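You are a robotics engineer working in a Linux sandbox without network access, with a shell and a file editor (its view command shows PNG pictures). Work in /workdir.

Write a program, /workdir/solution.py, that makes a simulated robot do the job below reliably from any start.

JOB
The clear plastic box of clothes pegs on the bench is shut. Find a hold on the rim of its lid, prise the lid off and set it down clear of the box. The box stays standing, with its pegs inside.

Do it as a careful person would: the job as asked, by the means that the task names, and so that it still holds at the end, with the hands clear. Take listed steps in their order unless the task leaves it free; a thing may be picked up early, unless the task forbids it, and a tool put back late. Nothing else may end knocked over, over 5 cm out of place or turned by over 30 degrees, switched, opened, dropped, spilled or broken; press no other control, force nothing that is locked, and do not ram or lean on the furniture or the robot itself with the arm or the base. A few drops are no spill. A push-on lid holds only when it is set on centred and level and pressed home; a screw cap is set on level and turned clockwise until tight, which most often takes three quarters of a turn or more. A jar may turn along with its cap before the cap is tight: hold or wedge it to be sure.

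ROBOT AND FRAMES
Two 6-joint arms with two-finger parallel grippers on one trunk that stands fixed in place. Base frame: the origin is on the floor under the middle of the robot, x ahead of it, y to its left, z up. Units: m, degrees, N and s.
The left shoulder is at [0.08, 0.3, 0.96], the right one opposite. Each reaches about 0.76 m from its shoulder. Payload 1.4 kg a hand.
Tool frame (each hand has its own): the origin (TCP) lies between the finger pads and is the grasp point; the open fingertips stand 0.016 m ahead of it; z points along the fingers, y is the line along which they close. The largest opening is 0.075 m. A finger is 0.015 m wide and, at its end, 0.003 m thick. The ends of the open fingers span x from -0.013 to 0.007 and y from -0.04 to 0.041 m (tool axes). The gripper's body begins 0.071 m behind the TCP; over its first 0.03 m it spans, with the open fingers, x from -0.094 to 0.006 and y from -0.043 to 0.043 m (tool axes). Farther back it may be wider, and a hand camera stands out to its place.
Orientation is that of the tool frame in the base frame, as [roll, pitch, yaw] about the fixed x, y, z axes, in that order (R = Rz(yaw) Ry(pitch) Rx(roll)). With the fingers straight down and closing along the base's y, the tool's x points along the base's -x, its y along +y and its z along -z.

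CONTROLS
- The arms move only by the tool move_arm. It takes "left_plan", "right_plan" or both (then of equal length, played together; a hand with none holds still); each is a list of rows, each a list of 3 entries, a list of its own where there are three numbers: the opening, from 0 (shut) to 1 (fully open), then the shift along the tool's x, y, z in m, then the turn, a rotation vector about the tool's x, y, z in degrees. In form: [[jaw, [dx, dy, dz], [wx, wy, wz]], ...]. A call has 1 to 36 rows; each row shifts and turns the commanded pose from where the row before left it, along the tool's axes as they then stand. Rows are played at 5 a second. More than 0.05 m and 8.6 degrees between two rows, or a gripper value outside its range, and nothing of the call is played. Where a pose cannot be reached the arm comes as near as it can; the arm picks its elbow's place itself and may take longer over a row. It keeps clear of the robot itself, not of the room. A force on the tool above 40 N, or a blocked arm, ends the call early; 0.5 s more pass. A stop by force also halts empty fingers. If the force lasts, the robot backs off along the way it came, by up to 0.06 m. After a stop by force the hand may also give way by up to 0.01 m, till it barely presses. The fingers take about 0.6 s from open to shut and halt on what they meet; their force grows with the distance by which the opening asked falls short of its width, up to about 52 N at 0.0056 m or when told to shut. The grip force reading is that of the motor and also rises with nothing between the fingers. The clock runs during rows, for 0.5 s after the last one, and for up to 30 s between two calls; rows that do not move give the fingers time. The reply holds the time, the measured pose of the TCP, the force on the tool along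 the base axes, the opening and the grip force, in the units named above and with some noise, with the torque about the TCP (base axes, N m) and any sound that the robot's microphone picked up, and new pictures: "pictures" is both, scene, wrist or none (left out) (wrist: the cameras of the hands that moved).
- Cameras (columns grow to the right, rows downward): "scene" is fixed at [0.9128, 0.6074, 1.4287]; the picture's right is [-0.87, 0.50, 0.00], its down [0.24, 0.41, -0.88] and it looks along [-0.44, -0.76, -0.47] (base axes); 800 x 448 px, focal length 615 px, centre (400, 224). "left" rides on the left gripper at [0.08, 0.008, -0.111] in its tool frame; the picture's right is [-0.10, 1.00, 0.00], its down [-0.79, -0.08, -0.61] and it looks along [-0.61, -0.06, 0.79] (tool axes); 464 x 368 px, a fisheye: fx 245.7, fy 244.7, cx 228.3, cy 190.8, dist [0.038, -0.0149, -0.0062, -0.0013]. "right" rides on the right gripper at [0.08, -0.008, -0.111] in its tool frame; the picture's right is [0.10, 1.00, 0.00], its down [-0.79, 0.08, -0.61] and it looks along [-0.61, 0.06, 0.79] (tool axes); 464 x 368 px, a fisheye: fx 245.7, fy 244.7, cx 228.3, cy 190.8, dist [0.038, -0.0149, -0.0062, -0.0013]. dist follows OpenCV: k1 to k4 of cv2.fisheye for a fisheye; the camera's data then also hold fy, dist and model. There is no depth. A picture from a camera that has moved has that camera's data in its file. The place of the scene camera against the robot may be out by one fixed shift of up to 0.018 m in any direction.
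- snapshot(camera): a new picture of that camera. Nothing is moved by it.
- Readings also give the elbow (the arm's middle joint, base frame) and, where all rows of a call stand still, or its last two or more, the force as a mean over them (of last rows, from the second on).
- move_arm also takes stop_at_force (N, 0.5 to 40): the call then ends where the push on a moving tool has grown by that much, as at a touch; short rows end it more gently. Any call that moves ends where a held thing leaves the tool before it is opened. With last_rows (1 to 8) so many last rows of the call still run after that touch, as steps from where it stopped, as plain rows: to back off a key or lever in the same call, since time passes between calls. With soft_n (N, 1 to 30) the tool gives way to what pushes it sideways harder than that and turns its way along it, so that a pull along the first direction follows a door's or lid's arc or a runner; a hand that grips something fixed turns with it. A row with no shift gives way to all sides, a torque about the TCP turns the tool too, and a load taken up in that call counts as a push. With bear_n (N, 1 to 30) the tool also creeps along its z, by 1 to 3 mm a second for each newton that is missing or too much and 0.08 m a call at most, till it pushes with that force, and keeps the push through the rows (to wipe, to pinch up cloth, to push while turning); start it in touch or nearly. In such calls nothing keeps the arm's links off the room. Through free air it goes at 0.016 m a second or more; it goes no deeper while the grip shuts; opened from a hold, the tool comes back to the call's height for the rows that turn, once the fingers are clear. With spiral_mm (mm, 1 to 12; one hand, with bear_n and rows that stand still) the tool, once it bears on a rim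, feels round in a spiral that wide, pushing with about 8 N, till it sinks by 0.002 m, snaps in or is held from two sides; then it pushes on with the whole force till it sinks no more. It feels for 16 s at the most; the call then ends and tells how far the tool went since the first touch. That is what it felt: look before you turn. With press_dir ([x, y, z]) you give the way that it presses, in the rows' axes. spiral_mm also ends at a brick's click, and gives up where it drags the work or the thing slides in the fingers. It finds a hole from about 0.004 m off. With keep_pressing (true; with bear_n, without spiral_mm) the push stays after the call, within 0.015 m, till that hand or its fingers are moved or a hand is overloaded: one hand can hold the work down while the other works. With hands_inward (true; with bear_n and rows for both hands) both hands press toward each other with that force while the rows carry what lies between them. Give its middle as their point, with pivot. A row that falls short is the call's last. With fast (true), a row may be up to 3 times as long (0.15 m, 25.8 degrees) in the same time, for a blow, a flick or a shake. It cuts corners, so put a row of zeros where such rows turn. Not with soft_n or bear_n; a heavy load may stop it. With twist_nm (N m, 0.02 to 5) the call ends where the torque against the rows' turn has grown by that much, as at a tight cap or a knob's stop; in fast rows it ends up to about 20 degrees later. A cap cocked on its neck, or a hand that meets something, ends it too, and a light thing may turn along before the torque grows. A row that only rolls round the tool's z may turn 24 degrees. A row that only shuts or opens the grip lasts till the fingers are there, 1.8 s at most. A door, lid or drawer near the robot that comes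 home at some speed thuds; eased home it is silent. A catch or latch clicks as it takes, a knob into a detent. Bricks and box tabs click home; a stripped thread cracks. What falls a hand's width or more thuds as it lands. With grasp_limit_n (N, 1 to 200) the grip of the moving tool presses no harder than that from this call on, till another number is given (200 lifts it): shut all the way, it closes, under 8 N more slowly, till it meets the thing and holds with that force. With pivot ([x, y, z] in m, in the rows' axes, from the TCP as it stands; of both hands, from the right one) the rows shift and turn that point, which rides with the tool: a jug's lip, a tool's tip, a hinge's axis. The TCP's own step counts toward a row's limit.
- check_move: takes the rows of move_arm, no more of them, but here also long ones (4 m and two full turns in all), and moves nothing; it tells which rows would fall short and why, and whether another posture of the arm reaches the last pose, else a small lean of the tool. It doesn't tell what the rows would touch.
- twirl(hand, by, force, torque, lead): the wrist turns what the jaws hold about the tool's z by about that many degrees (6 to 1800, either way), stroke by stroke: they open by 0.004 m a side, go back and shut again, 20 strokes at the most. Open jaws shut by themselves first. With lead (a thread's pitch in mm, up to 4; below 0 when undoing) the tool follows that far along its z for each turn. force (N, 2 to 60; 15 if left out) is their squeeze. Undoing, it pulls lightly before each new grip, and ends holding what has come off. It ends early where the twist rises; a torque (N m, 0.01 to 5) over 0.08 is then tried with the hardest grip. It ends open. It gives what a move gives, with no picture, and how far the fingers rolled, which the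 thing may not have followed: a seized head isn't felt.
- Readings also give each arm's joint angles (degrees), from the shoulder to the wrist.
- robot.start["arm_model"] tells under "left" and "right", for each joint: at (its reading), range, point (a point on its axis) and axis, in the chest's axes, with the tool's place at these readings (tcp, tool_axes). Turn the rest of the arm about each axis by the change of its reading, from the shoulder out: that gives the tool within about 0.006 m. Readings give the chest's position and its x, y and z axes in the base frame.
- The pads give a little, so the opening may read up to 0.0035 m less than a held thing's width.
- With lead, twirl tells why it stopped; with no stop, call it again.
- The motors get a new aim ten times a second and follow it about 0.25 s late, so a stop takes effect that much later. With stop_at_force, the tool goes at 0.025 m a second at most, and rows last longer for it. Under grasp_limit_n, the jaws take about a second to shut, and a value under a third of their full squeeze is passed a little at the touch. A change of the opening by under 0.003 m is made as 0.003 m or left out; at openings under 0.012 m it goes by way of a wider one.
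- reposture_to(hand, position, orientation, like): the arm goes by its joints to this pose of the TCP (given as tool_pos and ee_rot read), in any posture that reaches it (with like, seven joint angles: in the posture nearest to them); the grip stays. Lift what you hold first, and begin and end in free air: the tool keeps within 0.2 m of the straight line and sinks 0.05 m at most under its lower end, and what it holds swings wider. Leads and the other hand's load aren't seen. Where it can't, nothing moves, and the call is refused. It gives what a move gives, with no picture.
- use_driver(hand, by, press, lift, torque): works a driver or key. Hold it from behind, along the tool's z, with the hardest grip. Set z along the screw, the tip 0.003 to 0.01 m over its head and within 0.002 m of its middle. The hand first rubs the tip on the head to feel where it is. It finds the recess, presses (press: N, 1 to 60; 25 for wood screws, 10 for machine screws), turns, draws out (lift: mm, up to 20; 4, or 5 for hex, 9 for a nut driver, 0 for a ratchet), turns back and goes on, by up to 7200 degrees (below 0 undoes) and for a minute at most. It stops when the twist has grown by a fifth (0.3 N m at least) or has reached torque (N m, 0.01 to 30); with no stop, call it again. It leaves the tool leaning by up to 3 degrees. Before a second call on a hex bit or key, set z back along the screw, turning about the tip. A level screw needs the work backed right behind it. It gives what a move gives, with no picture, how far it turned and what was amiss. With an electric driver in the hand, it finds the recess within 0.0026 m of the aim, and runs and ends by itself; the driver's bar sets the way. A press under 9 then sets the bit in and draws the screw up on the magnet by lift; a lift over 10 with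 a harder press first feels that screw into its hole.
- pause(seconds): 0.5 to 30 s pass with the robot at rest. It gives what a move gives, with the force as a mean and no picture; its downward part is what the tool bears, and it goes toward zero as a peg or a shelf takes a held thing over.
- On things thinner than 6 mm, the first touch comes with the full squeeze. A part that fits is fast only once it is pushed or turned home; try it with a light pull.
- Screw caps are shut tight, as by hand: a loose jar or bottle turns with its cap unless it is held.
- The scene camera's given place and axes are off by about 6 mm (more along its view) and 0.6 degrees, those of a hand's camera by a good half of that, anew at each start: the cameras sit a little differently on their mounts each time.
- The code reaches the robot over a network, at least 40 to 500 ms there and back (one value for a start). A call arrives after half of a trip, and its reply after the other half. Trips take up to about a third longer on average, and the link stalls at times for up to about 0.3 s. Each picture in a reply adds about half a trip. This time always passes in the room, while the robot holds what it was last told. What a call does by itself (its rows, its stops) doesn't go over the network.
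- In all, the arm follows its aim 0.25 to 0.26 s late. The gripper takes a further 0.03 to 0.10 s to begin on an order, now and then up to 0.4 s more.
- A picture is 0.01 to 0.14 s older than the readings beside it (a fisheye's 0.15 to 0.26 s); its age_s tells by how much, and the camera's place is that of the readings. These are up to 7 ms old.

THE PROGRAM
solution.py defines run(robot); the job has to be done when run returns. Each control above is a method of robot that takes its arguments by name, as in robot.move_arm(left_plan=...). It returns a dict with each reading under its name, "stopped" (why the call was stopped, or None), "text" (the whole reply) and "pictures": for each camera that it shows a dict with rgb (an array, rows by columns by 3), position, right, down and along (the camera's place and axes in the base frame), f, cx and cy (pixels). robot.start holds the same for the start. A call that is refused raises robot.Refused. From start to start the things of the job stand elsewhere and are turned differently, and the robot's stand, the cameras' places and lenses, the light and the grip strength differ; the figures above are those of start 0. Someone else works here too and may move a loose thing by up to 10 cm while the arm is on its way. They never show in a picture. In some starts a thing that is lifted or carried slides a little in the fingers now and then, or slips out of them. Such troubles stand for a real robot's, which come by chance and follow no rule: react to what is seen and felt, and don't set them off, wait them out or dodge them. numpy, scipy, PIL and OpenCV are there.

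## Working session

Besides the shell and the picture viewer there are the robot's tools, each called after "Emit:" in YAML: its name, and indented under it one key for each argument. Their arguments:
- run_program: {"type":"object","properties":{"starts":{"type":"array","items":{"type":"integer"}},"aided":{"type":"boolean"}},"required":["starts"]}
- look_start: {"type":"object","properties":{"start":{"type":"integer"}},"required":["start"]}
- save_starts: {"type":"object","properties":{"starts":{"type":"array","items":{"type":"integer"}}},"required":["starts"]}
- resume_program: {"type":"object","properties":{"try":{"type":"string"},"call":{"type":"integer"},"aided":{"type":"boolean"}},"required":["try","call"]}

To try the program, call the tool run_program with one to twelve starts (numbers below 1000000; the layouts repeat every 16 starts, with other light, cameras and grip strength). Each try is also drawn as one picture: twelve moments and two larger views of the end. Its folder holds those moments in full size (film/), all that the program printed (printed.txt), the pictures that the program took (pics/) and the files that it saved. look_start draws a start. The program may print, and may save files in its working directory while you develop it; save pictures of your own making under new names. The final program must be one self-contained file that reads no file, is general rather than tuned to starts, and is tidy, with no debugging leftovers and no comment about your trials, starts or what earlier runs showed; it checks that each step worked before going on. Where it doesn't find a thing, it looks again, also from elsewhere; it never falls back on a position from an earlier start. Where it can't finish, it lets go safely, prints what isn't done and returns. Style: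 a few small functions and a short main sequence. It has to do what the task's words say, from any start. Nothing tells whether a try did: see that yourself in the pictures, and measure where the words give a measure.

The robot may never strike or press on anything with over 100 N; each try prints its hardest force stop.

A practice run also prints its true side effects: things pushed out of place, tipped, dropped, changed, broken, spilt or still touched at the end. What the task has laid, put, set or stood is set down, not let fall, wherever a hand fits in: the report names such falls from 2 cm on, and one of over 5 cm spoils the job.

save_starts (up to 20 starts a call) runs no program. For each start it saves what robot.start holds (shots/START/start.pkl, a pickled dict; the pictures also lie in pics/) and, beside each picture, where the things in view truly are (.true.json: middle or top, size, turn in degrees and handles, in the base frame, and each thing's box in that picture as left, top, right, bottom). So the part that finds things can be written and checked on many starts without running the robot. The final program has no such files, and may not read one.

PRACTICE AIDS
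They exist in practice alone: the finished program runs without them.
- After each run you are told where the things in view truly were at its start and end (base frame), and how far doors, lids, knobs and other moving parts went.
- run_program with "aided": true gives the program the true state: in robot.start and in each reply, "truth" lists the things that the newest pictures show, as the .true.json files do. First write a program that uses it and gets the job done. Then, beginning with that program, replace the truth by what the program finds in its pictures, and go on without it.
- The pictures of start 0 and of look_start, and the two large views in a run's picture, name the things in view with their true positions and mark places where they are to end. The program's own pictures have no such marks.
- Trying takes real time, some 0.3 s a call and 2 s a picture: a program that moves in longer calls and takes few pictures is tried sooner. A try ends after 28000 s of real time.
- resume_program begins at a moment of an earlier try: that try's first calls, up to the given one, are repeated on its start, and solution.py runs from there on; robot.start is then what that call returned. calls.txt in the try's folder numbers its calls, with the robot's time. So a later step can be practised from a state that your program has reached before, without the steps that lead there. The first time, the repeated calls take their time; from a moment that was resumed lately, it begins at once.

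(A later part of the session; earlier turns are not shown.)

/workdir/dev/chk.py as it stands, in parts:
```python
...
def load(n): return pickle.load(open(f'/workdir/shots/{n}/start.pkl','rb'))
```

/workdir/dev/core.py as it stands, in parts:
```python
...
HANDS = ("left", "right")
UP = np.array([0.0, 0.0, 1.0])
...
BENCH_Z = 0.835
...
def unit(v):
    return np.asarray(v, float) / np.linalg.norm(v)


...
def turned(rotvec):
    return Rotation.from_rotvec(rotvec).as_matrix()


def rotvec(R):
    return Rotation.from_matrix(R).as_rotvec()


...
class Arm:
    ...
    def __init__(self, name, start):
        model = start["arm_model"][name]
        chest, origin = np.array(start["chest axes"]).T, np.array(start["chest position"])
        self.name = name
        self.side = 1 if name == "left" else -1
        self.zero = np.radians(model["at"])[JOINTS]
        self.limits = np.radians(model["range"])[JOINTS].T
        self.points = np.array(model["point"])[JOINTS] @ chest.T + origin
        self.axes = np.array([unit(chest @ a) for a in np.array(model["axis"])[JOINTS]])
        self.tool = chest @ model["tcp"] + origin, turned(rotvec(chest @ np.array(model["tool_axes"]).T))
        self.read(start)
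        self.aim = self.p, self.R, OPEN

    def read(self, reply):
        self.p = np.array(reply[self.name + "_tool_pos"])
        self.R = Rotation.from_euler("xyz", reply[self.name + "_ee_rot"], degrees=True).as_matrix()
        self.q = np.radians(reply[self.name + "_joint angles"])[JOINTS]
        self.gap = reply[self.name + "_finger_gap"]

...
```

View /tmp/m.png

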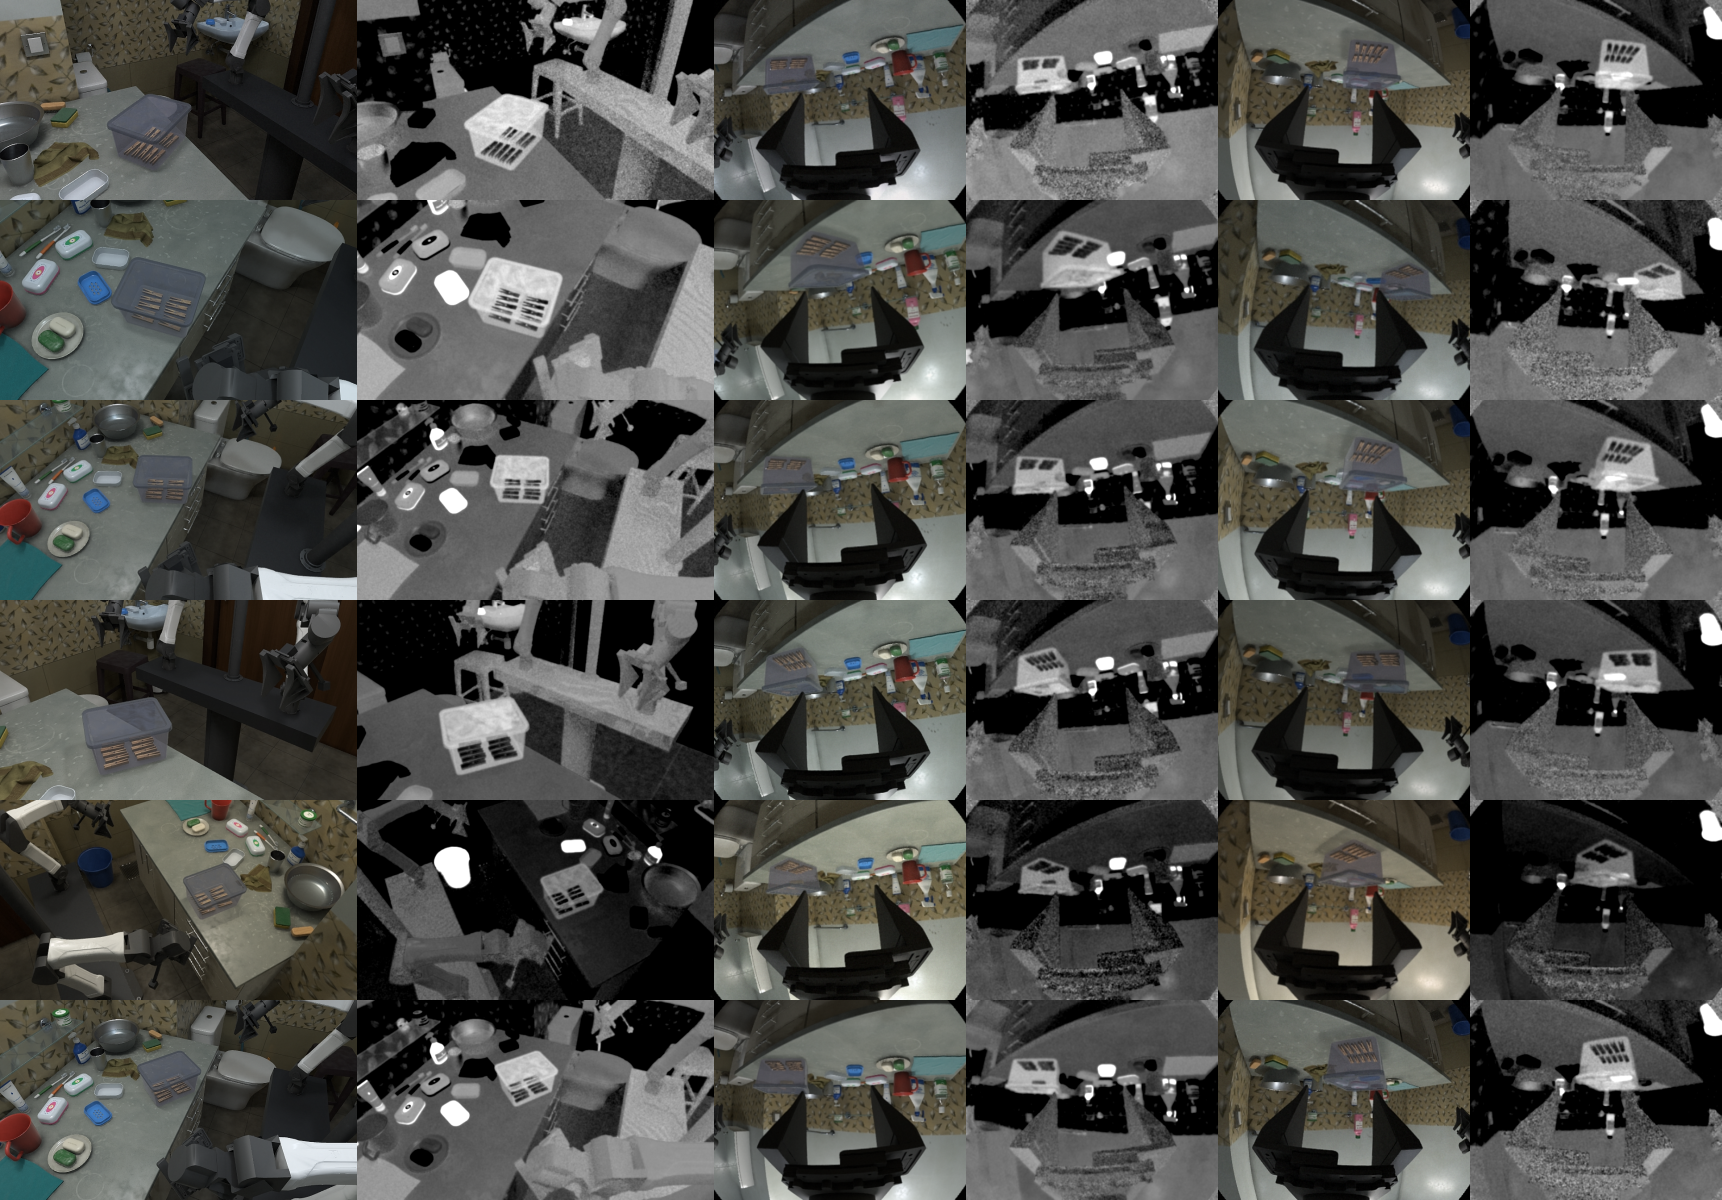

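```bash
cd /workdir; cat > dev/tint2.py <<'EOF'
import pickle, glob, numpy as np, cv2, sys
def tint(rgb):
    c=np.log(cv2.GaussianBlur(rgb.astype(np.float32),(0,0),1.0)+12)
    return c[...,2]-c[...,1]
ims=[]
for a in sys.argv[1:]:
    f,tag,k=a.split(':')
    sh=[s for s in pickle.load(open('runs/'+f+'/shots.pkl','rb')) if s['tag']==tag][0]
    rgb=sh['pics'][k]['rgb']; t=tint(rgb); t=np.clip(100+700*(t-np.median(t)),0,255).astype('uint8')
    ims.append(np.vstack([cv2.resize(im,(464,368)) for im in (np.clip(rgb[...,::-1]*1.3,0,255).astype('uint8'),cv2.cvtColor(t,cv2.COLOR_GRAY2BGR))]))
cv2.imwrite('/tmp/m.png',np.vstack([np.hstack(ims[i:i+4]) for i in range(0,len(ims),4)]))
EOF
python3 dev/tint2.py 022_start7:hover:left 022_start7:turned:right 022_start14:hover:right 022_start14:turned:left  022_start7:end:left 022_start5:end:right 022_start5:popped:right 022_start14:popped:left
```

```text
(no output)
```

View /tmp/m.png

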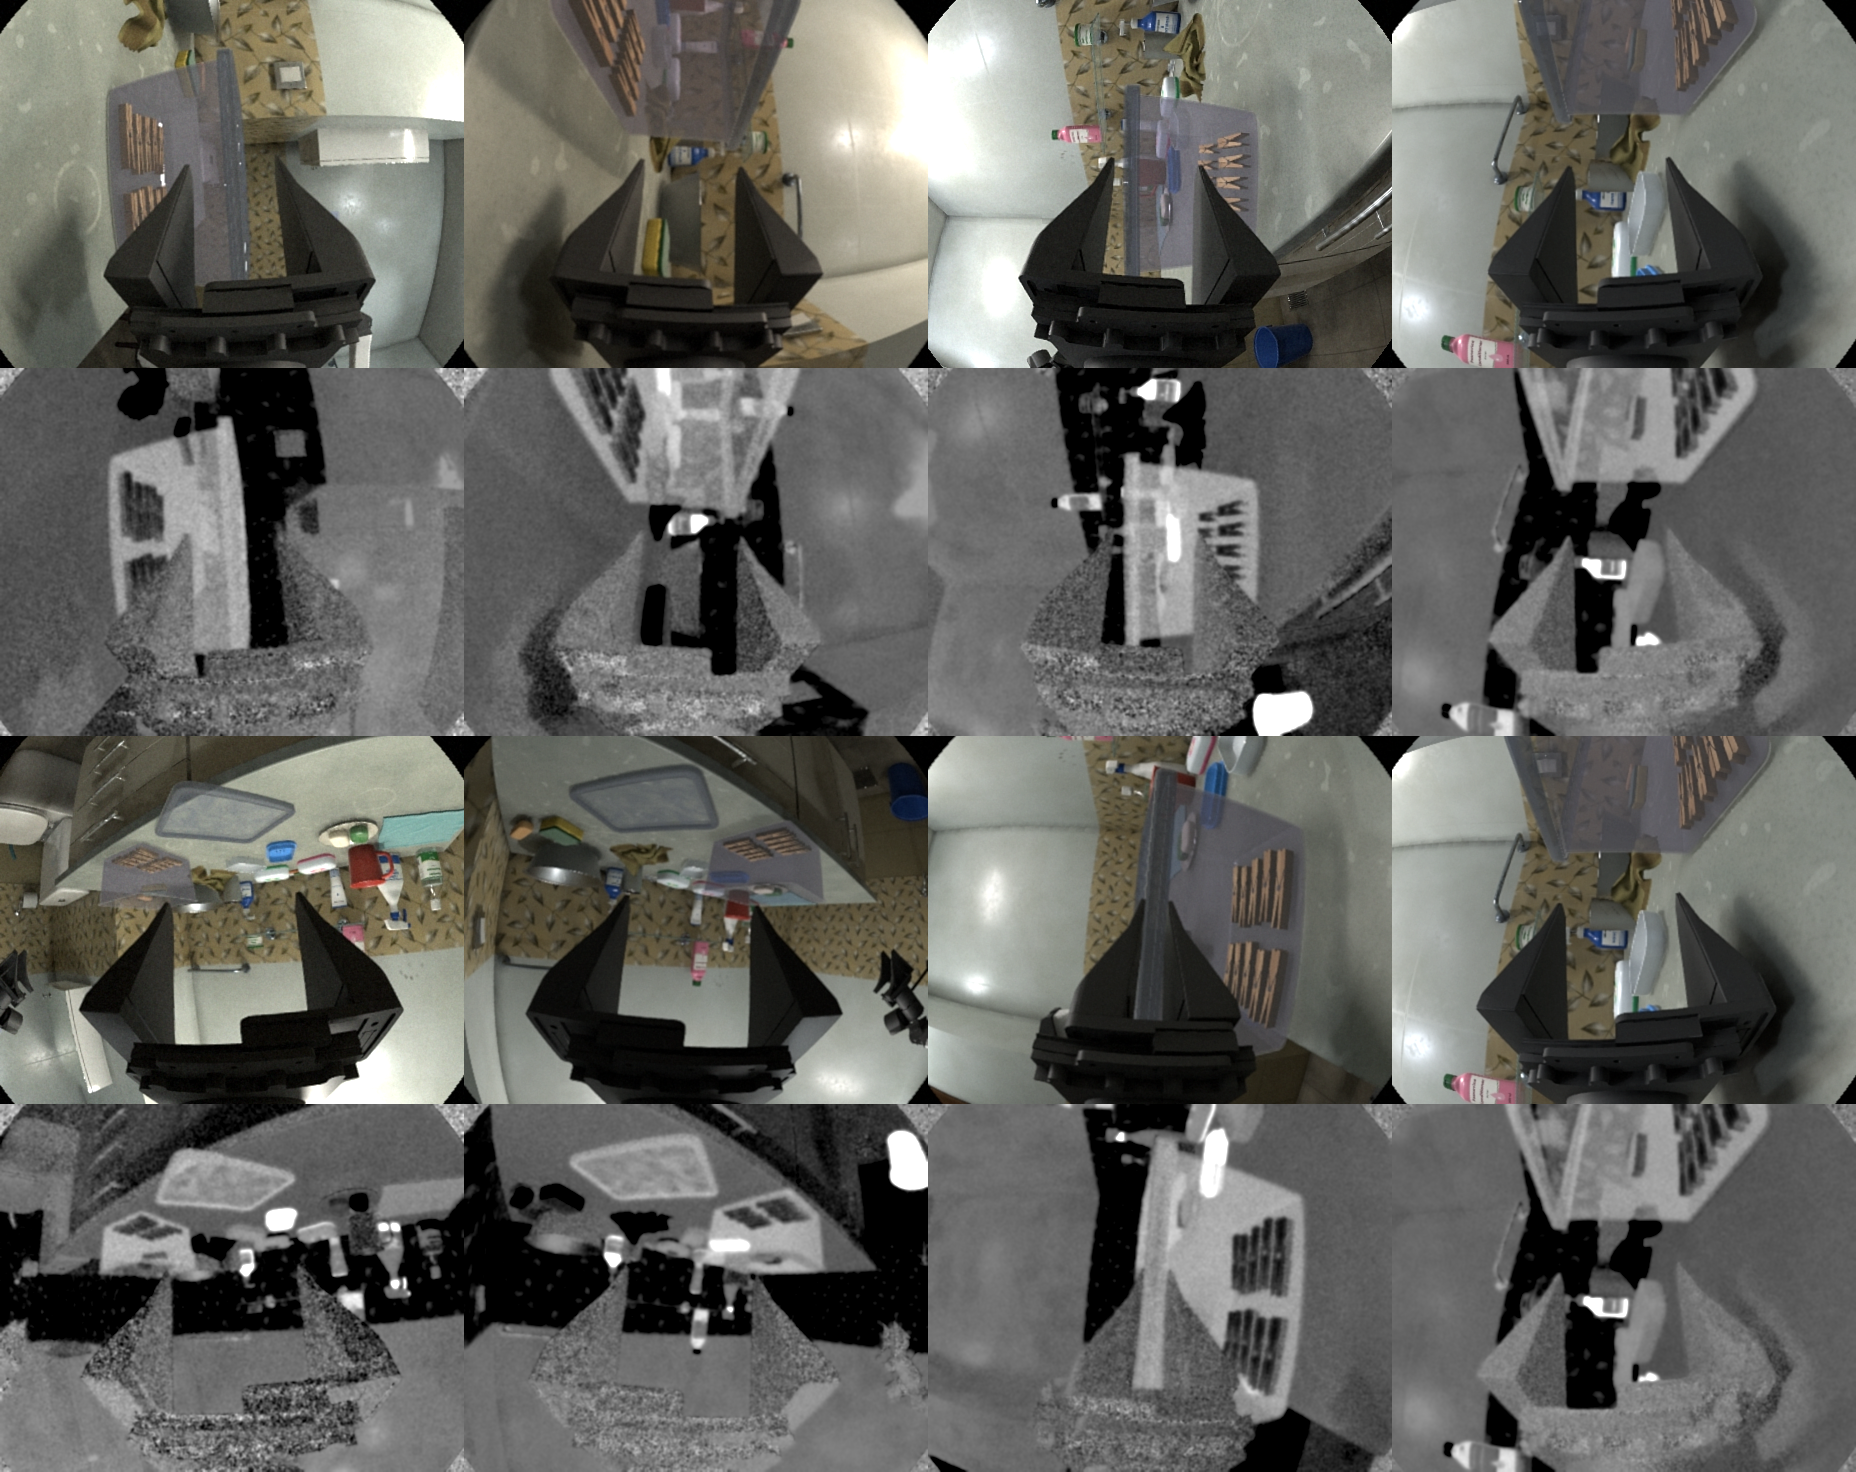

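```bash
cd /workdir; cat > dev/vis.py <<'EOF'
import numpy as np, cv2
from core import *

def block(lower, upper):
    """Points on the edges of a round-cornered block, with the normals of the two faces that meet at each.

    lower and upper give its two ends as (width, length, corner radius, height)."""
    angles = np.radians(np.add.outer([0, 90, 180, 270], [0, 30, 60, 90])).ravel()
    corners = np.repeat([[1, 1], [-1, 1], [-1, -1], [1, -1]], 4, axis=0)
    low, high = (np.c_[corners * (np.array([w, l]) / 2 - r) + r * np.c_[np.cos(angles), np.sin(angles)], [z] * 16]
                 for w, l, r, z in (lower, upper))
    walls = [unit(np.cross(low[i] - low[i - 1], high[i] - low[i])) for i in range(16)]
    edges = []
    for i in range(16):
        edges += [(low[i - 1], low[i], walls[i], -UP), (high[i - 1], high[i], walls[i], UP),
                  (low[i - 1], high[i - 1], walls[i], walls[i - 1])]
    samples = []
    for a, b, one, other in edges:
        count = int(np.ceil(np.linalg.norm(b - a) / 0.012))
        samples += [(a + (b - a) * (k + 0.5) / count, one, other) for k in range(count)]
    return np.array(samples)

BODY = block((0.149, 0.201, 0.015, 0.0), (0.169, 0.221, 0.018, 0.118))
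LID = block((0.184, 0.236, 0.022, 0.118), (0.184, 0.236, 0.022, 0.131))
SHUT_BOX = np.concatenate([BODY[BODY[:, 0, 2] < 0.117], LID])

class View:
    def __init__(self, picture):
        self.picture = picture
        self.position = np.array(picture["position"])
        self.axes = np.array([picture["right"], picture["down"], picture["along"]])
        self.on_hand = "dist" in picture
        colour = np.log(cv2.GaussianBlur(picture["rgb"].astype(np.float32), (0, 0), 1.0) + 12)
        self.tint = colour[..., 2] - colour[..., 1]

    def pixels(self, rays):
        x, y, z = rays.T
        pic = self.picture
        scale = 1 / np.maximum(z, 1e-3)
        if self.on_hand:
            r = np.hypot(x, y) + 1e-9
            angle = np.minimum(np.arctan2(r, z), 1.4)
            scale = angle * np.polyval([*pic["dist"][::-1], 1], angle ** 2) / r
        return pic["cx"] + pic["f"] * x * scale, pic["cy"] + pic.get("fy", pic["f"]) * y * scale

    def sample(self, image, rays):
        from scipy.ndimage import map_coordinates
        return map_coordinates(image, self.pixels(rays)[::-1], order=1, cval=np.nan)

    def place(self, guesses):
        """guess = x, y, yaw, tilt x, tilt y, dz"""
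        error = turned(np.c_[guesses[:, 3:5], np.zeros(len(guesses))])
        R = error @ turned(guesses[:, 2:3] * UP)
        foot = np.c_[guesses[:, :2], BENCH_Z + guesses[:, 5]]
        return self.position + np.einsum("nij,nj->ni", error, foot - self.position), R

    def contrast(self, model, guesses, probe):
        p, R = self.place(guesses)
        points, one, other = model.transpose(1, 0, 2)
        eye = np.einsum("nij,ni->nj", R, self.position - p)
        facing = [eye @ normal.T > np.sum(points * normal, axis=1) for normal in (one, other)]
        guess, edge = np.nonzero(facing[0] != facing[1])
        out = (one + other) / np.linalg.norm(one + other, axis=1, keepdims=True)
        to_camera = (self.axes @ R)[guess]
        ray = np.einsum("nij,nj->ni", to_camera, points[edge] - eye[guess])
        step = np.einsum("nij,nj->ni", to_camera, out[edge]) * probe
        rise = np.nan_to_num(self.sample(self.tint, ray - step) - self.sample(self.tint, ray + step))
        return np.bincount(guess, np.tanh(rise / 0.07), len(guesses)) / np.maximum(np.bincount(guess, minlength=len(guesses)), 1)

    def refine(self, model, guess, spread, seed=0, rounds=24, pop=250):
        rng = np.random.default_rng(seed)
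        doubt = np.array([0.05, 0.05, 0.008] if self.on_hand else [0.01, 0.01, 0.012])
        cov = np.diag(np.r_[spread, doubt * 0.7] ** 2)
        reach = np.linalg.norm(self.position - [*guess[:2], BENCH_Z + 0.06]) / self.picture["f"]
        for probe in np.geomspace(0.012, 1.5 * reach, rounds):
            tries = rng.multivariate_normal(guess, cov, pop)
            score = self.contrast(model, tries, probe) - 0.003 * np.sum((tries[:, 3:] / doubt) ** 2, axis=1)
            best = tries[np.argsort(-score)[:pop // 8]]
            cov = 0.4 * cov + 0.6 * (best - guess).T @ (best - guess) / len(best)
            guess = best.mean(axis=0)
        return guess, self.contrast(model, guess[None], 2.5 * reach)[0]

    def search(self, model, around, reach):
        xs, ys = (np.arange(c - r, c + r + 0.001, 0.02) for c, r in zip(around, reach))
        grid = np.stack(np.meshgrid(xs, ys, np.radians(np.arange(0, 180, 15)), [0], [0], [0]), -1).reshape(-1, 6)
        score = self.contrast(model, grid, 0.014)
        found = []
        for _ in range(3):
            guess = grid[np.argmax(score)]
            found.append(self.refine(model, guess, [0.012, 0.012, 0.12]))
            score[(np.linalg.norm(grid[:, :2] - guess[:2], axis=1) < 0.05) & (np.abs(np.sin(grid[:, 2] - guess[2])) < 0.6)] = -1
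        return sorted(found, key=lambda f: -f[1])

def draw(view, model, g, im, col=(0,255,0)):
    p,R=view.place(g[None]); p,R=p[0],R[0]
    pts,one,other=model.transpose(1,0,2); eye=R.T@(view.position-p)
    sil=(np.sum((eye-pts)*one,1)>0)!=(np.sum((eye-pts)*other,1)>0)
    u,v=view.pixels((pts[sil]@R.T+p-view.position)@view.axes.T)
    s=im.shape[1]/view.tint.shape[1]
    for a,b in zip(u,v):
        if abs(a)<5000 and abs(b)<5000: cv2.circle(im,(int(((a+.5)*s-.5)*16),int(((b+.5)*s-.5)*16)),18,col,-1,cv2.LINE_AA,4)
EOF
cat > dev/t1.py <<'EOF'
import sys,pickle,time; sys.path.insert(0,'/workdir/dev')
from vis import *
tag=sys.argv[1]
for f in sys.argv[2:]:
    for sh in pickle.load(open(f+'/shots.pkl','rb')):
        if sh['tag']!=tag: continue
        t=sh['truth']['box']
        for k,pic in sh['pics'].items():
            v=View(pic); t0=time.time()
            F=v.search(SHUT_BOX,(0.62,0.03),(0.14,0.34)); g,s=F[0]
            print(f[-8:],k[:5].ljust(5),'err',np.round((g[:2]-t['centre'][:2])*1000),round((np.degrees(g[2])-t['yaw']+90)%180-90,1),'tilt',np.degrees(g[3:5]).round(1),'dz',round(g[5]*1000),'s',[round(x[1],2) for x in F],round(time.time()-t0,1))
EOF
python3 dev/t1.py look runs/022_start{0,2,4,5,7,14}
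```

```text
2_start0 scene err [  9. -12.] -0.9 tilt [-0.6  0.5] dz 0 s [np.float64(0.82), np.float64(0.81), np.float64(0.44)] 0.6
2_start0 left  err [  5. -51.] -89.5 tilt [-1.1  4.1] dz 6 s [np.float64(0.67), np.float64(0.66), np.float64(0.61)] 0.5
2_start0 right err [ 3. 14.] 1.1 tilt [-1.  -0.3] dz -3 s [np.float64(0.82), np.float64(0.63), np.float64(0.57)] 0.5
2_start2 scene err [-15.  -9.] 0.8 tilt [ 0.5 -0.6] dz 1 s [np.float64(0.82), np.float64(0.49), np.float64(0.31)] 0.5
2_start2 left  err [22.  4.] 2.1 tilt [-5.1  2.8] dz -2 s [np.float64(0.66), np.float64(0.56), np.float64(0.54)] 0.6
2_start2 right err [ 27. 297.] 58.1 tilt [-3.  -3.8] dz 13 s [np.float64(0.65), np.float64(0.63), np.float64(0.61)] 0.6
2_start4 scene err [20. -2.] -0.1 tilt [ 0.3 -0. ] dz 0 s [np.float64(0.87), np.float64(0.46), np.float64(0.33)] 0.5
2_start4 left  err [12. -2.] 2.3 tilt [-1.   2.2] dz 1 s [np.float64(0.75), np.float64(0.66), np.float64(0.64)] 0.6
2_start4 right err [ 65. 114.] -85.5 tilt [ 0.7 -0.7] dz -18 s [np.float64(0.6), np.float64(0.6), np.float64(0.59)] 0.6
2_start5 scene err [-13.  -2.] 0.2 tilt [-0.3  0.3] dz -12 s [np.float64(0.85), np.float64(0.59), np.float64(0.27)] 0.4
2_start5 left  err [ 9. -2.] 1.1 tilt [-2.9  2.1] dz 1 s [np.float64(0.78), np.float64(0.63), np.float64(0.58)] 0.5
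2_start5 right err [ 16. -13.] -2.0 tilt [2.2 0.7] dz 0 s [np.float64(0.7), np.float64(0.68), np.float64(0.55)] 0.5
2_start7 scene err [ 8. 20.] 2.2 tilt [0.1 0.6] dz -12 s [np.float64(0.8), np.float64(0.47), np.float64(0.41)] 0.5
2_start7 left  err [ -1. -13.] -0.5 tilt [-0.8  0.9] dz -6 s [np.float64(0.73), np.float64(0.65), np.float64(0.59)] 0.6
2_start7 right err [12. 10.] -3.3 tilt [-1.5 -0.3] dz -8 s [np.float64(0.75), np.float64(0.75), np.float64(0.58)] 0.6
_start14 scene err [  7. -10.] 0.7 tilt [ 0.2 -0.1] dz 7 s [np.float64(0.85), np.float64(0.56), np.float64(0.51)] 0.5
_start14 left  err [-18. -19.] -3.6 tilt [ 3.1 -4.2] dz 0 s [np.float64(0.77), np.float64(0.58), np.float64(0.56)] 0.6
_start14 right err [-6.  9.] 3.8 tilt [-1.8 -3.2] dz 3 s [np.float64(0.83), np.float64(0.64), np.float64(0.58)] 0.6
```

```bash
cd /workdir; cat > dev/t2.py <<'EOF'
import sys,pickle,time; sys.path.insert(0,'/workdir/dev')
from vis import *
import vis
def near_views(folders):
    out=[]
    for f in folders:
        for sh in pickle.load(open(f+'/shots.pkl','rb')):
            if sh['tag'] not in('hover','turned'): continue
            t=sh['truth']['box']
            for k in HANDS:
                if np.linalg.norm(sh['tool'][k][0][:2]-t['centre'][:2])<0.24:
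                    out.append((f[-11:]+' '+sh['tag']+' '+k,View(sh['pics'][k]),np.array([*t['centre'][:2],np.radians(t['yaw']),0,0,0]),sh['tool'][k]))
    return out
def tiperr(v,g,g0,tool):
    p,R=v.place(g[None]); p0,R0=v.place(g0[None])
    tip=tool[0]+tool[1][:,2]*0.06
    return R0[0]@(R[0].T@(tip-p[0]))+p0[0]-tip, np.degrees(rotvec(R0[0]@R[0].T))
if __name__=='__main__':
    ims=[]
    for name,v,g0,tool in near_views(sys.argv[1:]):
        res=[v.refine(SHUT_BOX,g0,[0.012,0.012,0.1],seed=s) for s in range(4)]
        E=np.array([np.r_[a*1000,b] for a,b in (tiperr(v,g,g0,tool) for g,s in res)])
        print(name.ljust(26),'s',np.round([s for g,s in res],2),'true-read',E.mean(0).round(1),'sd',E.std(0).round(1))
        im=cv2.resize(np.clip(v.picture['rgb'][...,::-1]*1.3,0,255).astype('uint8'),None,fx=1.3,fy=1.3,interpolation=cv2.INTER_CUBIC)
        draw(v,SHUT_BOX,g0,im,(0,0,255)); draw(v,SHUT_BOX,max(res,key=lambda r:r[1])[0],im); ims.append(im)
    ims=ims[:6]
    cv2.imwrite('/tmp/m.png',np.vstack([np.hstack(ims[i:i+3]) for i in range(0,len(ims),3)]))
EOF
python3 dev/t2.py runs/022_start{0,2,4,5,7,14}
```

```text
/022_start0 hover left     s [0.78 0.78 0.78 0.78] true-read [-22.4   6.2  29.2  -0.8  -4.    1.6] sd [0.1 0.1 0.  0.  0.  0.1]
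/022_start2 hover right    s [0.66 0.66 0.66 0.66] true-read [-15.8  -5.1   8.7   0.1  -2.6  -6.1] sd [0. 0. 0. 0. 0. 0.]
/022_start2 turned left    s [0.44 0.42 0.44 0.42] true-read [-15.4  -5.4   0.3   5.3  -3.7   0.7] sd [2.6 0.7 0.2 0.1 0.1 0.4]
/022_start2 turned right   s [0.61 0.6  0.6  0.6 ] true-read [-2.   5.7  3.9  1.7  1.   1.4] sd [0.1 0.7 0.3 0.  0.3 0.5]
/022_start4 hover left     s [0.7 0.7 0.7 0.7] true-read [-21.7   2.3   7.3   1.8  -2.5   4.2] sd [0.4 0.2 0.1 0.  0.1 0.2]
/022_start4 turned left    s [0.6 0.6 0.6 0.6] true-read [-4.2  5.9  4.8 -0.4 -0.6 -2.4] sd [0.2 0.1 0.  0.  0.  0.1]
/022_start4 turned right   s [0.39 0.38 0.39 0.39] true-read [-18.6  -0.3   2.1   1.4   2.4  -1.7] sd [7.7 0.5 0.5 0.2 0.1 0.9]
/022_start5 hover right    s [0.67 0.67 0.68 0.67] true-read [ 4.5 -1.7 -9.2 -4.5 -1.   2. ] sd [0.5 1.1 0.1 0.  0.1 0.9]
/022_start5 turned left    s [0.38 0.38 0.38 0.38] true-read [-19.7  -2.2   0.9   0.9  -1.9   3.3] sd [0.2 0.  0.  0.  0.  0. ]
/022_start5 turned right   s [0.55 0.55 0.55 0.54] true-read [ 8.   1.3 -7.6 -3.2  0.3  4.4] sd [1.3 0.3 0.2 0.1 0.3 1.1]
/022_start7 hover left     s [0.77 0.73 0.77 0.73] true-read [-8.4  8.   2.1 -0.3 -0.   0.6] sd [1.1 3.  0.3 0.  0.1 0.8]
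/022_start7 turned left    s [0.7 0.7 0.7 0.7] true-read [-4.5 -2.3 -1.5 -1.4  0.6  0.6] sd [0.1 0.  0.  0.  0.  0.1]
/022_start7 turned right   s [0.4 0.4 0.4 0.4] true-read [-21.5  -4.2   5.4   0.4  -0.6  -0.8] sd [0. 0. 0. 0. 0. 0.]
022_start14 hover right    s [0.81 0.81 0.81 0.81] true-read [  5.7  -5.  -16.1   0.9   5.1   1.3] sd [0. 0. 0. 0. 0. 0.]
022_start14 turned left    s [0.39 0.39 0.39 0.39] true-read [10.8  7.7 -8.9 -1.5  5.8 -0.2] sd [0.  0.  0.1 0.  0.  0. ]
022_start14 turned right   s [0.74 0.73 0.73 0.74] true-read [  4.6  -3.3 -17.2   2.4   1.8  -2. ] sd [0.2 0.2 0.1 0.  0.1 0.5]
```

View /tmp/m.png

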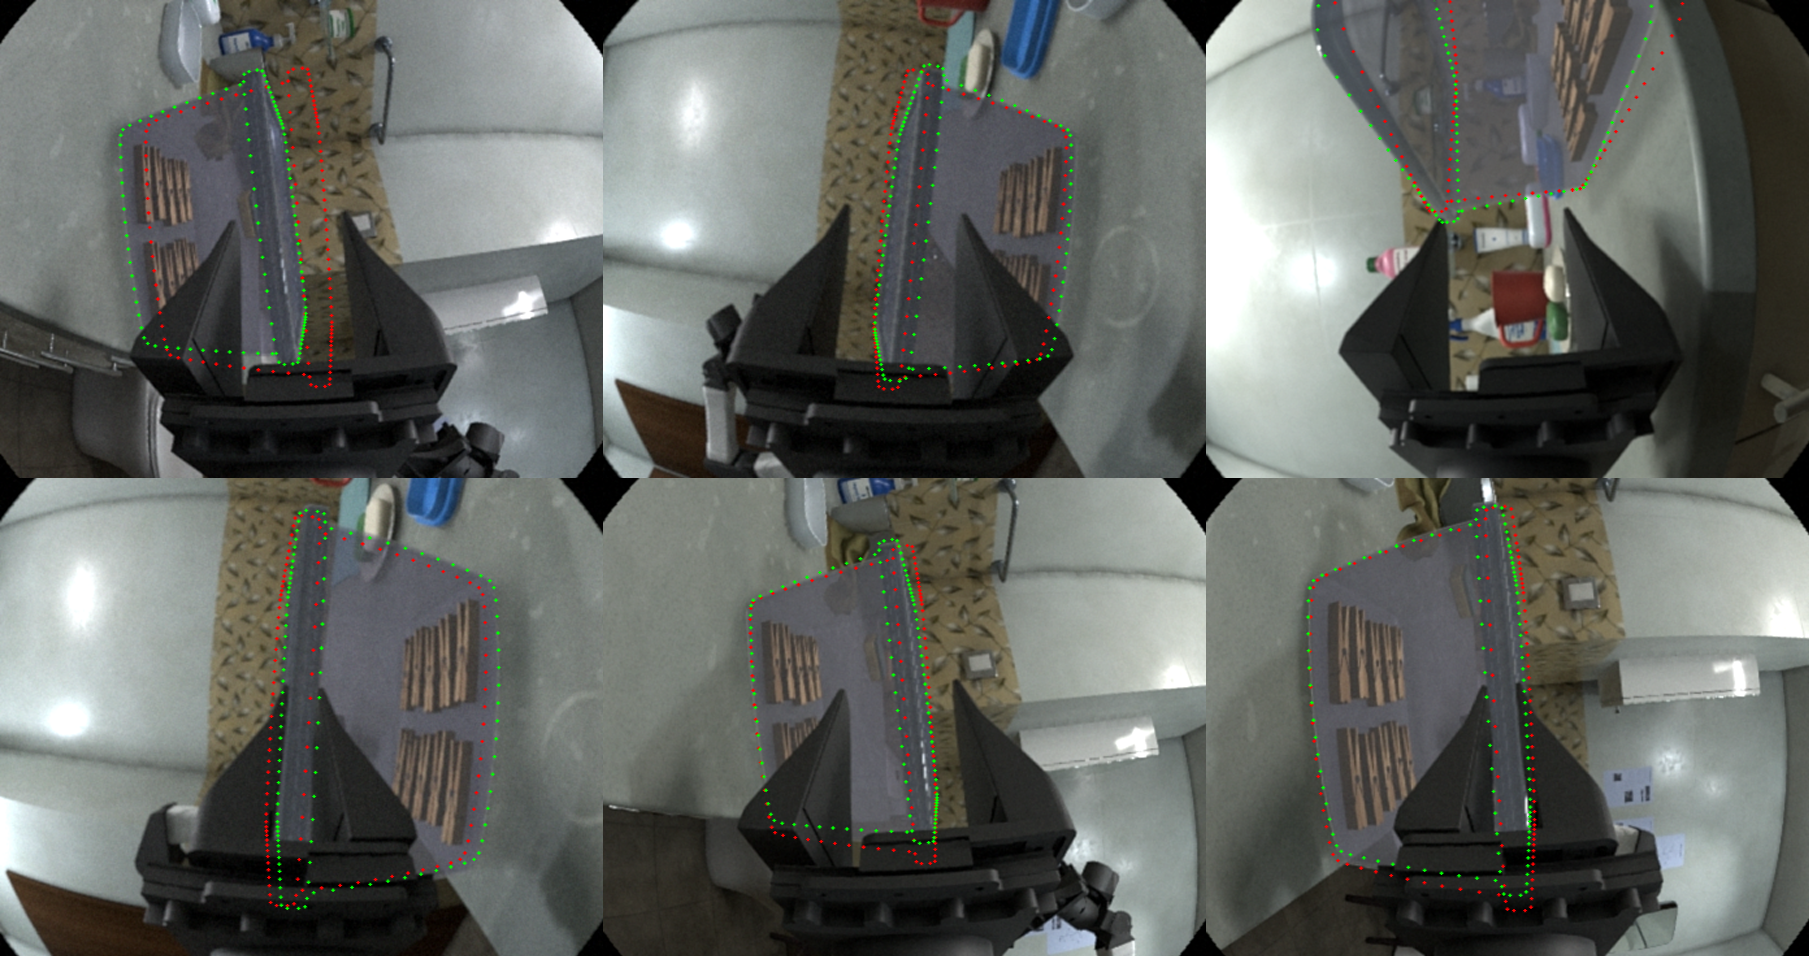

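```bash
cd /workdir; cat > dev/t3.py <<'EOF'
import sys,pickle,time,glob; sys.path.insert(0,'/workdir/dev')
from vis import *
from t2 import near_views,tiperr
from scipy.optimize import least_squares
from scipy.ndimage import map_coordinates
folders=sorted(glob.glob('runs/022_*'))+['runs/021_start9','runs/021_start15']
V=[(n,v,g) for n,v,g,t in near_views(folders)]
for f in folders:
    sh=pickle.load(open(f+'/shots.pkl','rb'))[0]; t=sh['truth']['box']
    V.append((f+' scene',View(sh['pics']['scene']),np.array([*t['centre'][:2],np.radians(t['yaw']),0,0,0])))
names='bw bl br tw tl tr lr lz0 lz1 inset'.split()
x=np.array([.149,.201,.015,.169,.221,.018,.022,.118,.131,0.0])
def model(x):
    B=block((x[0],x[1],x[2],0),(x[3],x[4],x[5],.118)); L=block((.184,.236,x[6],x[7]),(.184-2*x[9],.236-2*x[9],x[6]-x[9],x[8]))
    return np.concatenate([B[B[:,0,2]<.117],L])
G=[v.refine(model(x),g,[.012,.012,.1])[0] for n,v,g in V]
def total(x):
    M=model(x); s=0; out=[]
    for (n,v,_),g in zip(V,G):
        reach=np.linalg.norm(v.position-[*g[:2],.9])/v.picture['f']
        rng=np.random.default_rng(0); cov=np.diag(np.array([.002,.002,.01,.005,.005,.002])**2)
        for probe in np.geomspace(2.5*reach,1.2*reach,10):
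            tr=rng.multivariate_normal(g,cov,120); sc=v.contrast(M,tr,probe); b=tr[np.argsort(-sc)[:15]]
            cov=.4*cov+.6*(b-g).T@(b-g)/15; g=b.mean(0)
        s+=v.contrast(M,g[None],1.2*reach)[0]; out.append(g)
    return s/len(V),out
best,G=total(x); best,G=total(x); print(best)
for step in (.004,.002,.002,.001):
    for i in (6,2,5,0,1,3,4,9,7,8):
        for sg in (1,-1):
            moved=False
            while True:
                y=x.copy(); y[i]+=sg*step*(2 if i in(2,5,6) else .5 if i>6 else 1)
                if y[2]<.002 or y[5]<.002 or y[6]-y[9]<.002: break
                s,g=total(y)
                if s>best+2e-4: best,G,x,moved=s,g,y,True
                else: break
            if moved: break
    best,G=total(x)
    print(round(best,4),dict(zip(names,(x*1000).round(1).tolist())),flush=True)
EOF
time python3 dev/t3.py
```

```text
0.5147729128232449
0.5184 {'bw': 149.0, 'bl': 201.0, 'br': 15.0, 'tw': 173.0, 'tl': 221.0, 'tr': 18.0, 'lr': 22.0, 'lz0': 118.0, 'lz1': 131.0, 'inset': 2.0}
0.5203 {'bw': 147.0, 'bl': 201.0, 'br': 15.0, 'tw': 173.0, 'tl': 221.0, 'tr': 22.0, 'lr': 22.0, 'lz0': 118.0, 'lz1': 131.0, 'inset': 3.0}
0.5203 {'bw': 147.0, 'bl': 199.0, 'br': 15.0, 'tw': 173.0, 'tl': 221.0, 'tr': 22.0, 'lr': 22.0, 'lz0': 118.0, 'lz1': 131.0, 'inset': 3.0}
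0.5213 {'bw': 146.0, 'bl': 199.0, 'br': 13.0, 'tw': 173.0, 'tl': 221.0, 'tr': 22.0, 'lr': 22.0, 'lz0': 117.5, 'lz1': 130.5, 'inset': 3.0}
real	1m10.151s
user	1m10.013s
sys	0m0.162s
```

```bash
cd /workdir; python3 - <<'EOF'
import re
s=open('dev/vis.py').read()
s=s.replace('''BODY = block((0.149, 0.201, 0.015, 0.0), (0.169, 0.221, 0.018, 0.118))
LID = block((0.184, 0.236, 0.022, 0.118), (0.184, 0.236, 0.022, 0.131))''','''BODY = block((0.147, 0.199, 0.014, 0.0), (0.170, 0.221, 0.021, 0.118))
LID = block((0.184, 0.236, 0.022, 0.118), (0.179, 0.231, 0.020, 0.131))''')
s=s.replace('''    def __init__(self, picture):''','''    def __init__(self, picture, tool=None):''')
s=s.replace('''        self.tint = colour[..., 2] - colour[..., 1]
''','''        self.tint = colour[..., 2] - colour[..., 1]
        if tool is not None:
            self.tint[self.own_hand(*tool)] = np.nan

    def own_hand(self, p, R, gap):
        mask = np.zeros(self.tint.shape, np.uint8)
        finger = np.array([[x, y, z] for z, back, thick in ((0.016, -0.013, 0.003), (-0.02, -0.04, 0.012), (-0.05, -0.08, 0.026), (-0.071, -0.094, 0.026))
                           for x in (back, 0.007) for y in (gap / 2, gap / 2 + thick)])
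        palm = np.array([[x, y, z] for x in (-0.094, 0.006) for y in (-0.05, 0.05) for z in (-0.068, -0.13)])
        for part in (finger, finger * [1, -1, 1], palm):
            corners = np.transpose(self.pixels((part @ R.T + p - self.position) @ self.axes.T))
            cv2.fillConvexPoly(mask, cv2.convexHull(corners.astype(np.int32)), 1)
        return cv2.dilate(mask, np.ones((9, 9), np.uint8)) > 0
''')
open('dev/vis.py','w').write(s)
s=open('dev/t2.py').read()
s=s.replace("View(sh['pics'][k])","View(sh['pics'][k],sh['tool'][k])")
s=s.replace("        draw(v,SHUT_BOX,g0","        m=cv2.resize(np.isnan(v.tint).astype('uint8'),im.shape[1::-1]); cv2.drawContours(im,cv2.findContours(m,0,1)[0],-1,(255,255,0),1)\n        draw(v,SHUT_BOX,g0")
open('dev/t2.py','w').write(s)
EOF
python3 dev/t2.py runs/022_start{0,2,4,5,7,14}
```

```text
/022_start0 hover left     s [0.71 0.71 0.71 0.71] true-read [-33.6   2.3  29.4  -0.5  -4.4   5.1] sd [0.2 0.2 0.  0.  0.  0.2]
/022_start2 hover right    s [0.61 0.61 0.61 0.61] true-read [-3.8  1.6  8.2 -0.2 -1.2 -0.1] sd [0.1 0.1 0.1 0.  0.  0. ]
/022_start2 turned left    s [0.39 0.37 0.38 0.4 ] true-read [-16.8  -7.3   0.3   5.5  -3.9   2. ] sd [5.4 1.3 0.3 0.1 0.2 1.5]
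/022_start2 turned right   s [0.45 0.45 0.46 0.46] true-read [-10.1   1.3   4.    1.6   0.   -0.9] sd [1.5 0.4 0.2 0.1 0.4 0.6]
/022_start4 hover left     s [0.66 0.66 0.66 0.65] true-read [-22.3   4.7   7.7   1.8  -2.7   2.3] sd [3.  1.9 0.3 0.  0.1 2.1]
/022_start4 turned left    s [0.47 0.47 0.47 0.47] true-read [-7.8  6.8  5.6 -0.  -0.8 -3.3] sd [0.3 0.1 0.1 0.  0.1 0.1]
/022_start4 turned right   s [0.39 0.39 0.39 0.39] true-read [-12.6   1.3   1.2   1.7   2.4  -1. ] sd [5.9 0.3 0.1 0.1 0.1 0.8]
/022_start5 hover right    s [0.41 0.41 0.41 0.41] true-read [ 3.8 -3.7 -8.9 -3.6 -0.6  3.7] sd [0.1 0.1 0.  0.  0.  0. ]
/022_start5 turned left    s [0.36 0.36 0.36 0.36] true-read [-19.3  -3.1   0.4   0.8  -2.1   4.2] sd [1.  0.2 0.1 0.  0.  0.3]
/022_start5 turned right   s [0.41 0.41 0.41 0.4 ] true-read [ 6.4 -1.8 -4.1 -3.7  2.2  6.9] sd [0.7 0.1 0.3 0.2 0.1 1.4]
/022_start7 hover left     s [0.69 0.67 0.68 0.69] true-read [-10.7   5.5   1.4  -0.5  -0.1   2.2] sd [3.8 1.6 0.2 0.1 0.2 2.1]
/022_start7 turned left    s [0.47 0.48 0.47 0.48] true-read [-20.2   7.7  -0.1  -2.6   0.4   6.1] sd [2.6 1.5 0.5 1.  0.7 1.7]
/022_start7 turned right   s [0.4 0.4 0.4 0.4] true-read [-19.8  -2.7   4.7   0.6  -0.6  -0.7] sd [0. 0. 0. 0. 0. 0.]
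022_start14 hover right    s [0.69 0.69 0.68 0.69] true-read [  7.6  -4.4 -16.3   1.1   4.5   2.6] sd [0.9 0.6 0.  0.  0.1 1.2]
022_start14 turned left    s [0.39 0.39 0.39 0.39] true-read [11.9  5.4 -8.9 -1.4  5.5 -0.3] sd [0.  0.  0.1 0.  0.  0. ]
022_start14 turned right   s [0.47 0.47 0.46 0.4 ] true-read [  3.7  -2.1 -16.6   1.6   2.4  -0.8] sd [1.6 1.7 2.8 0.3 1.8 3.7]
```

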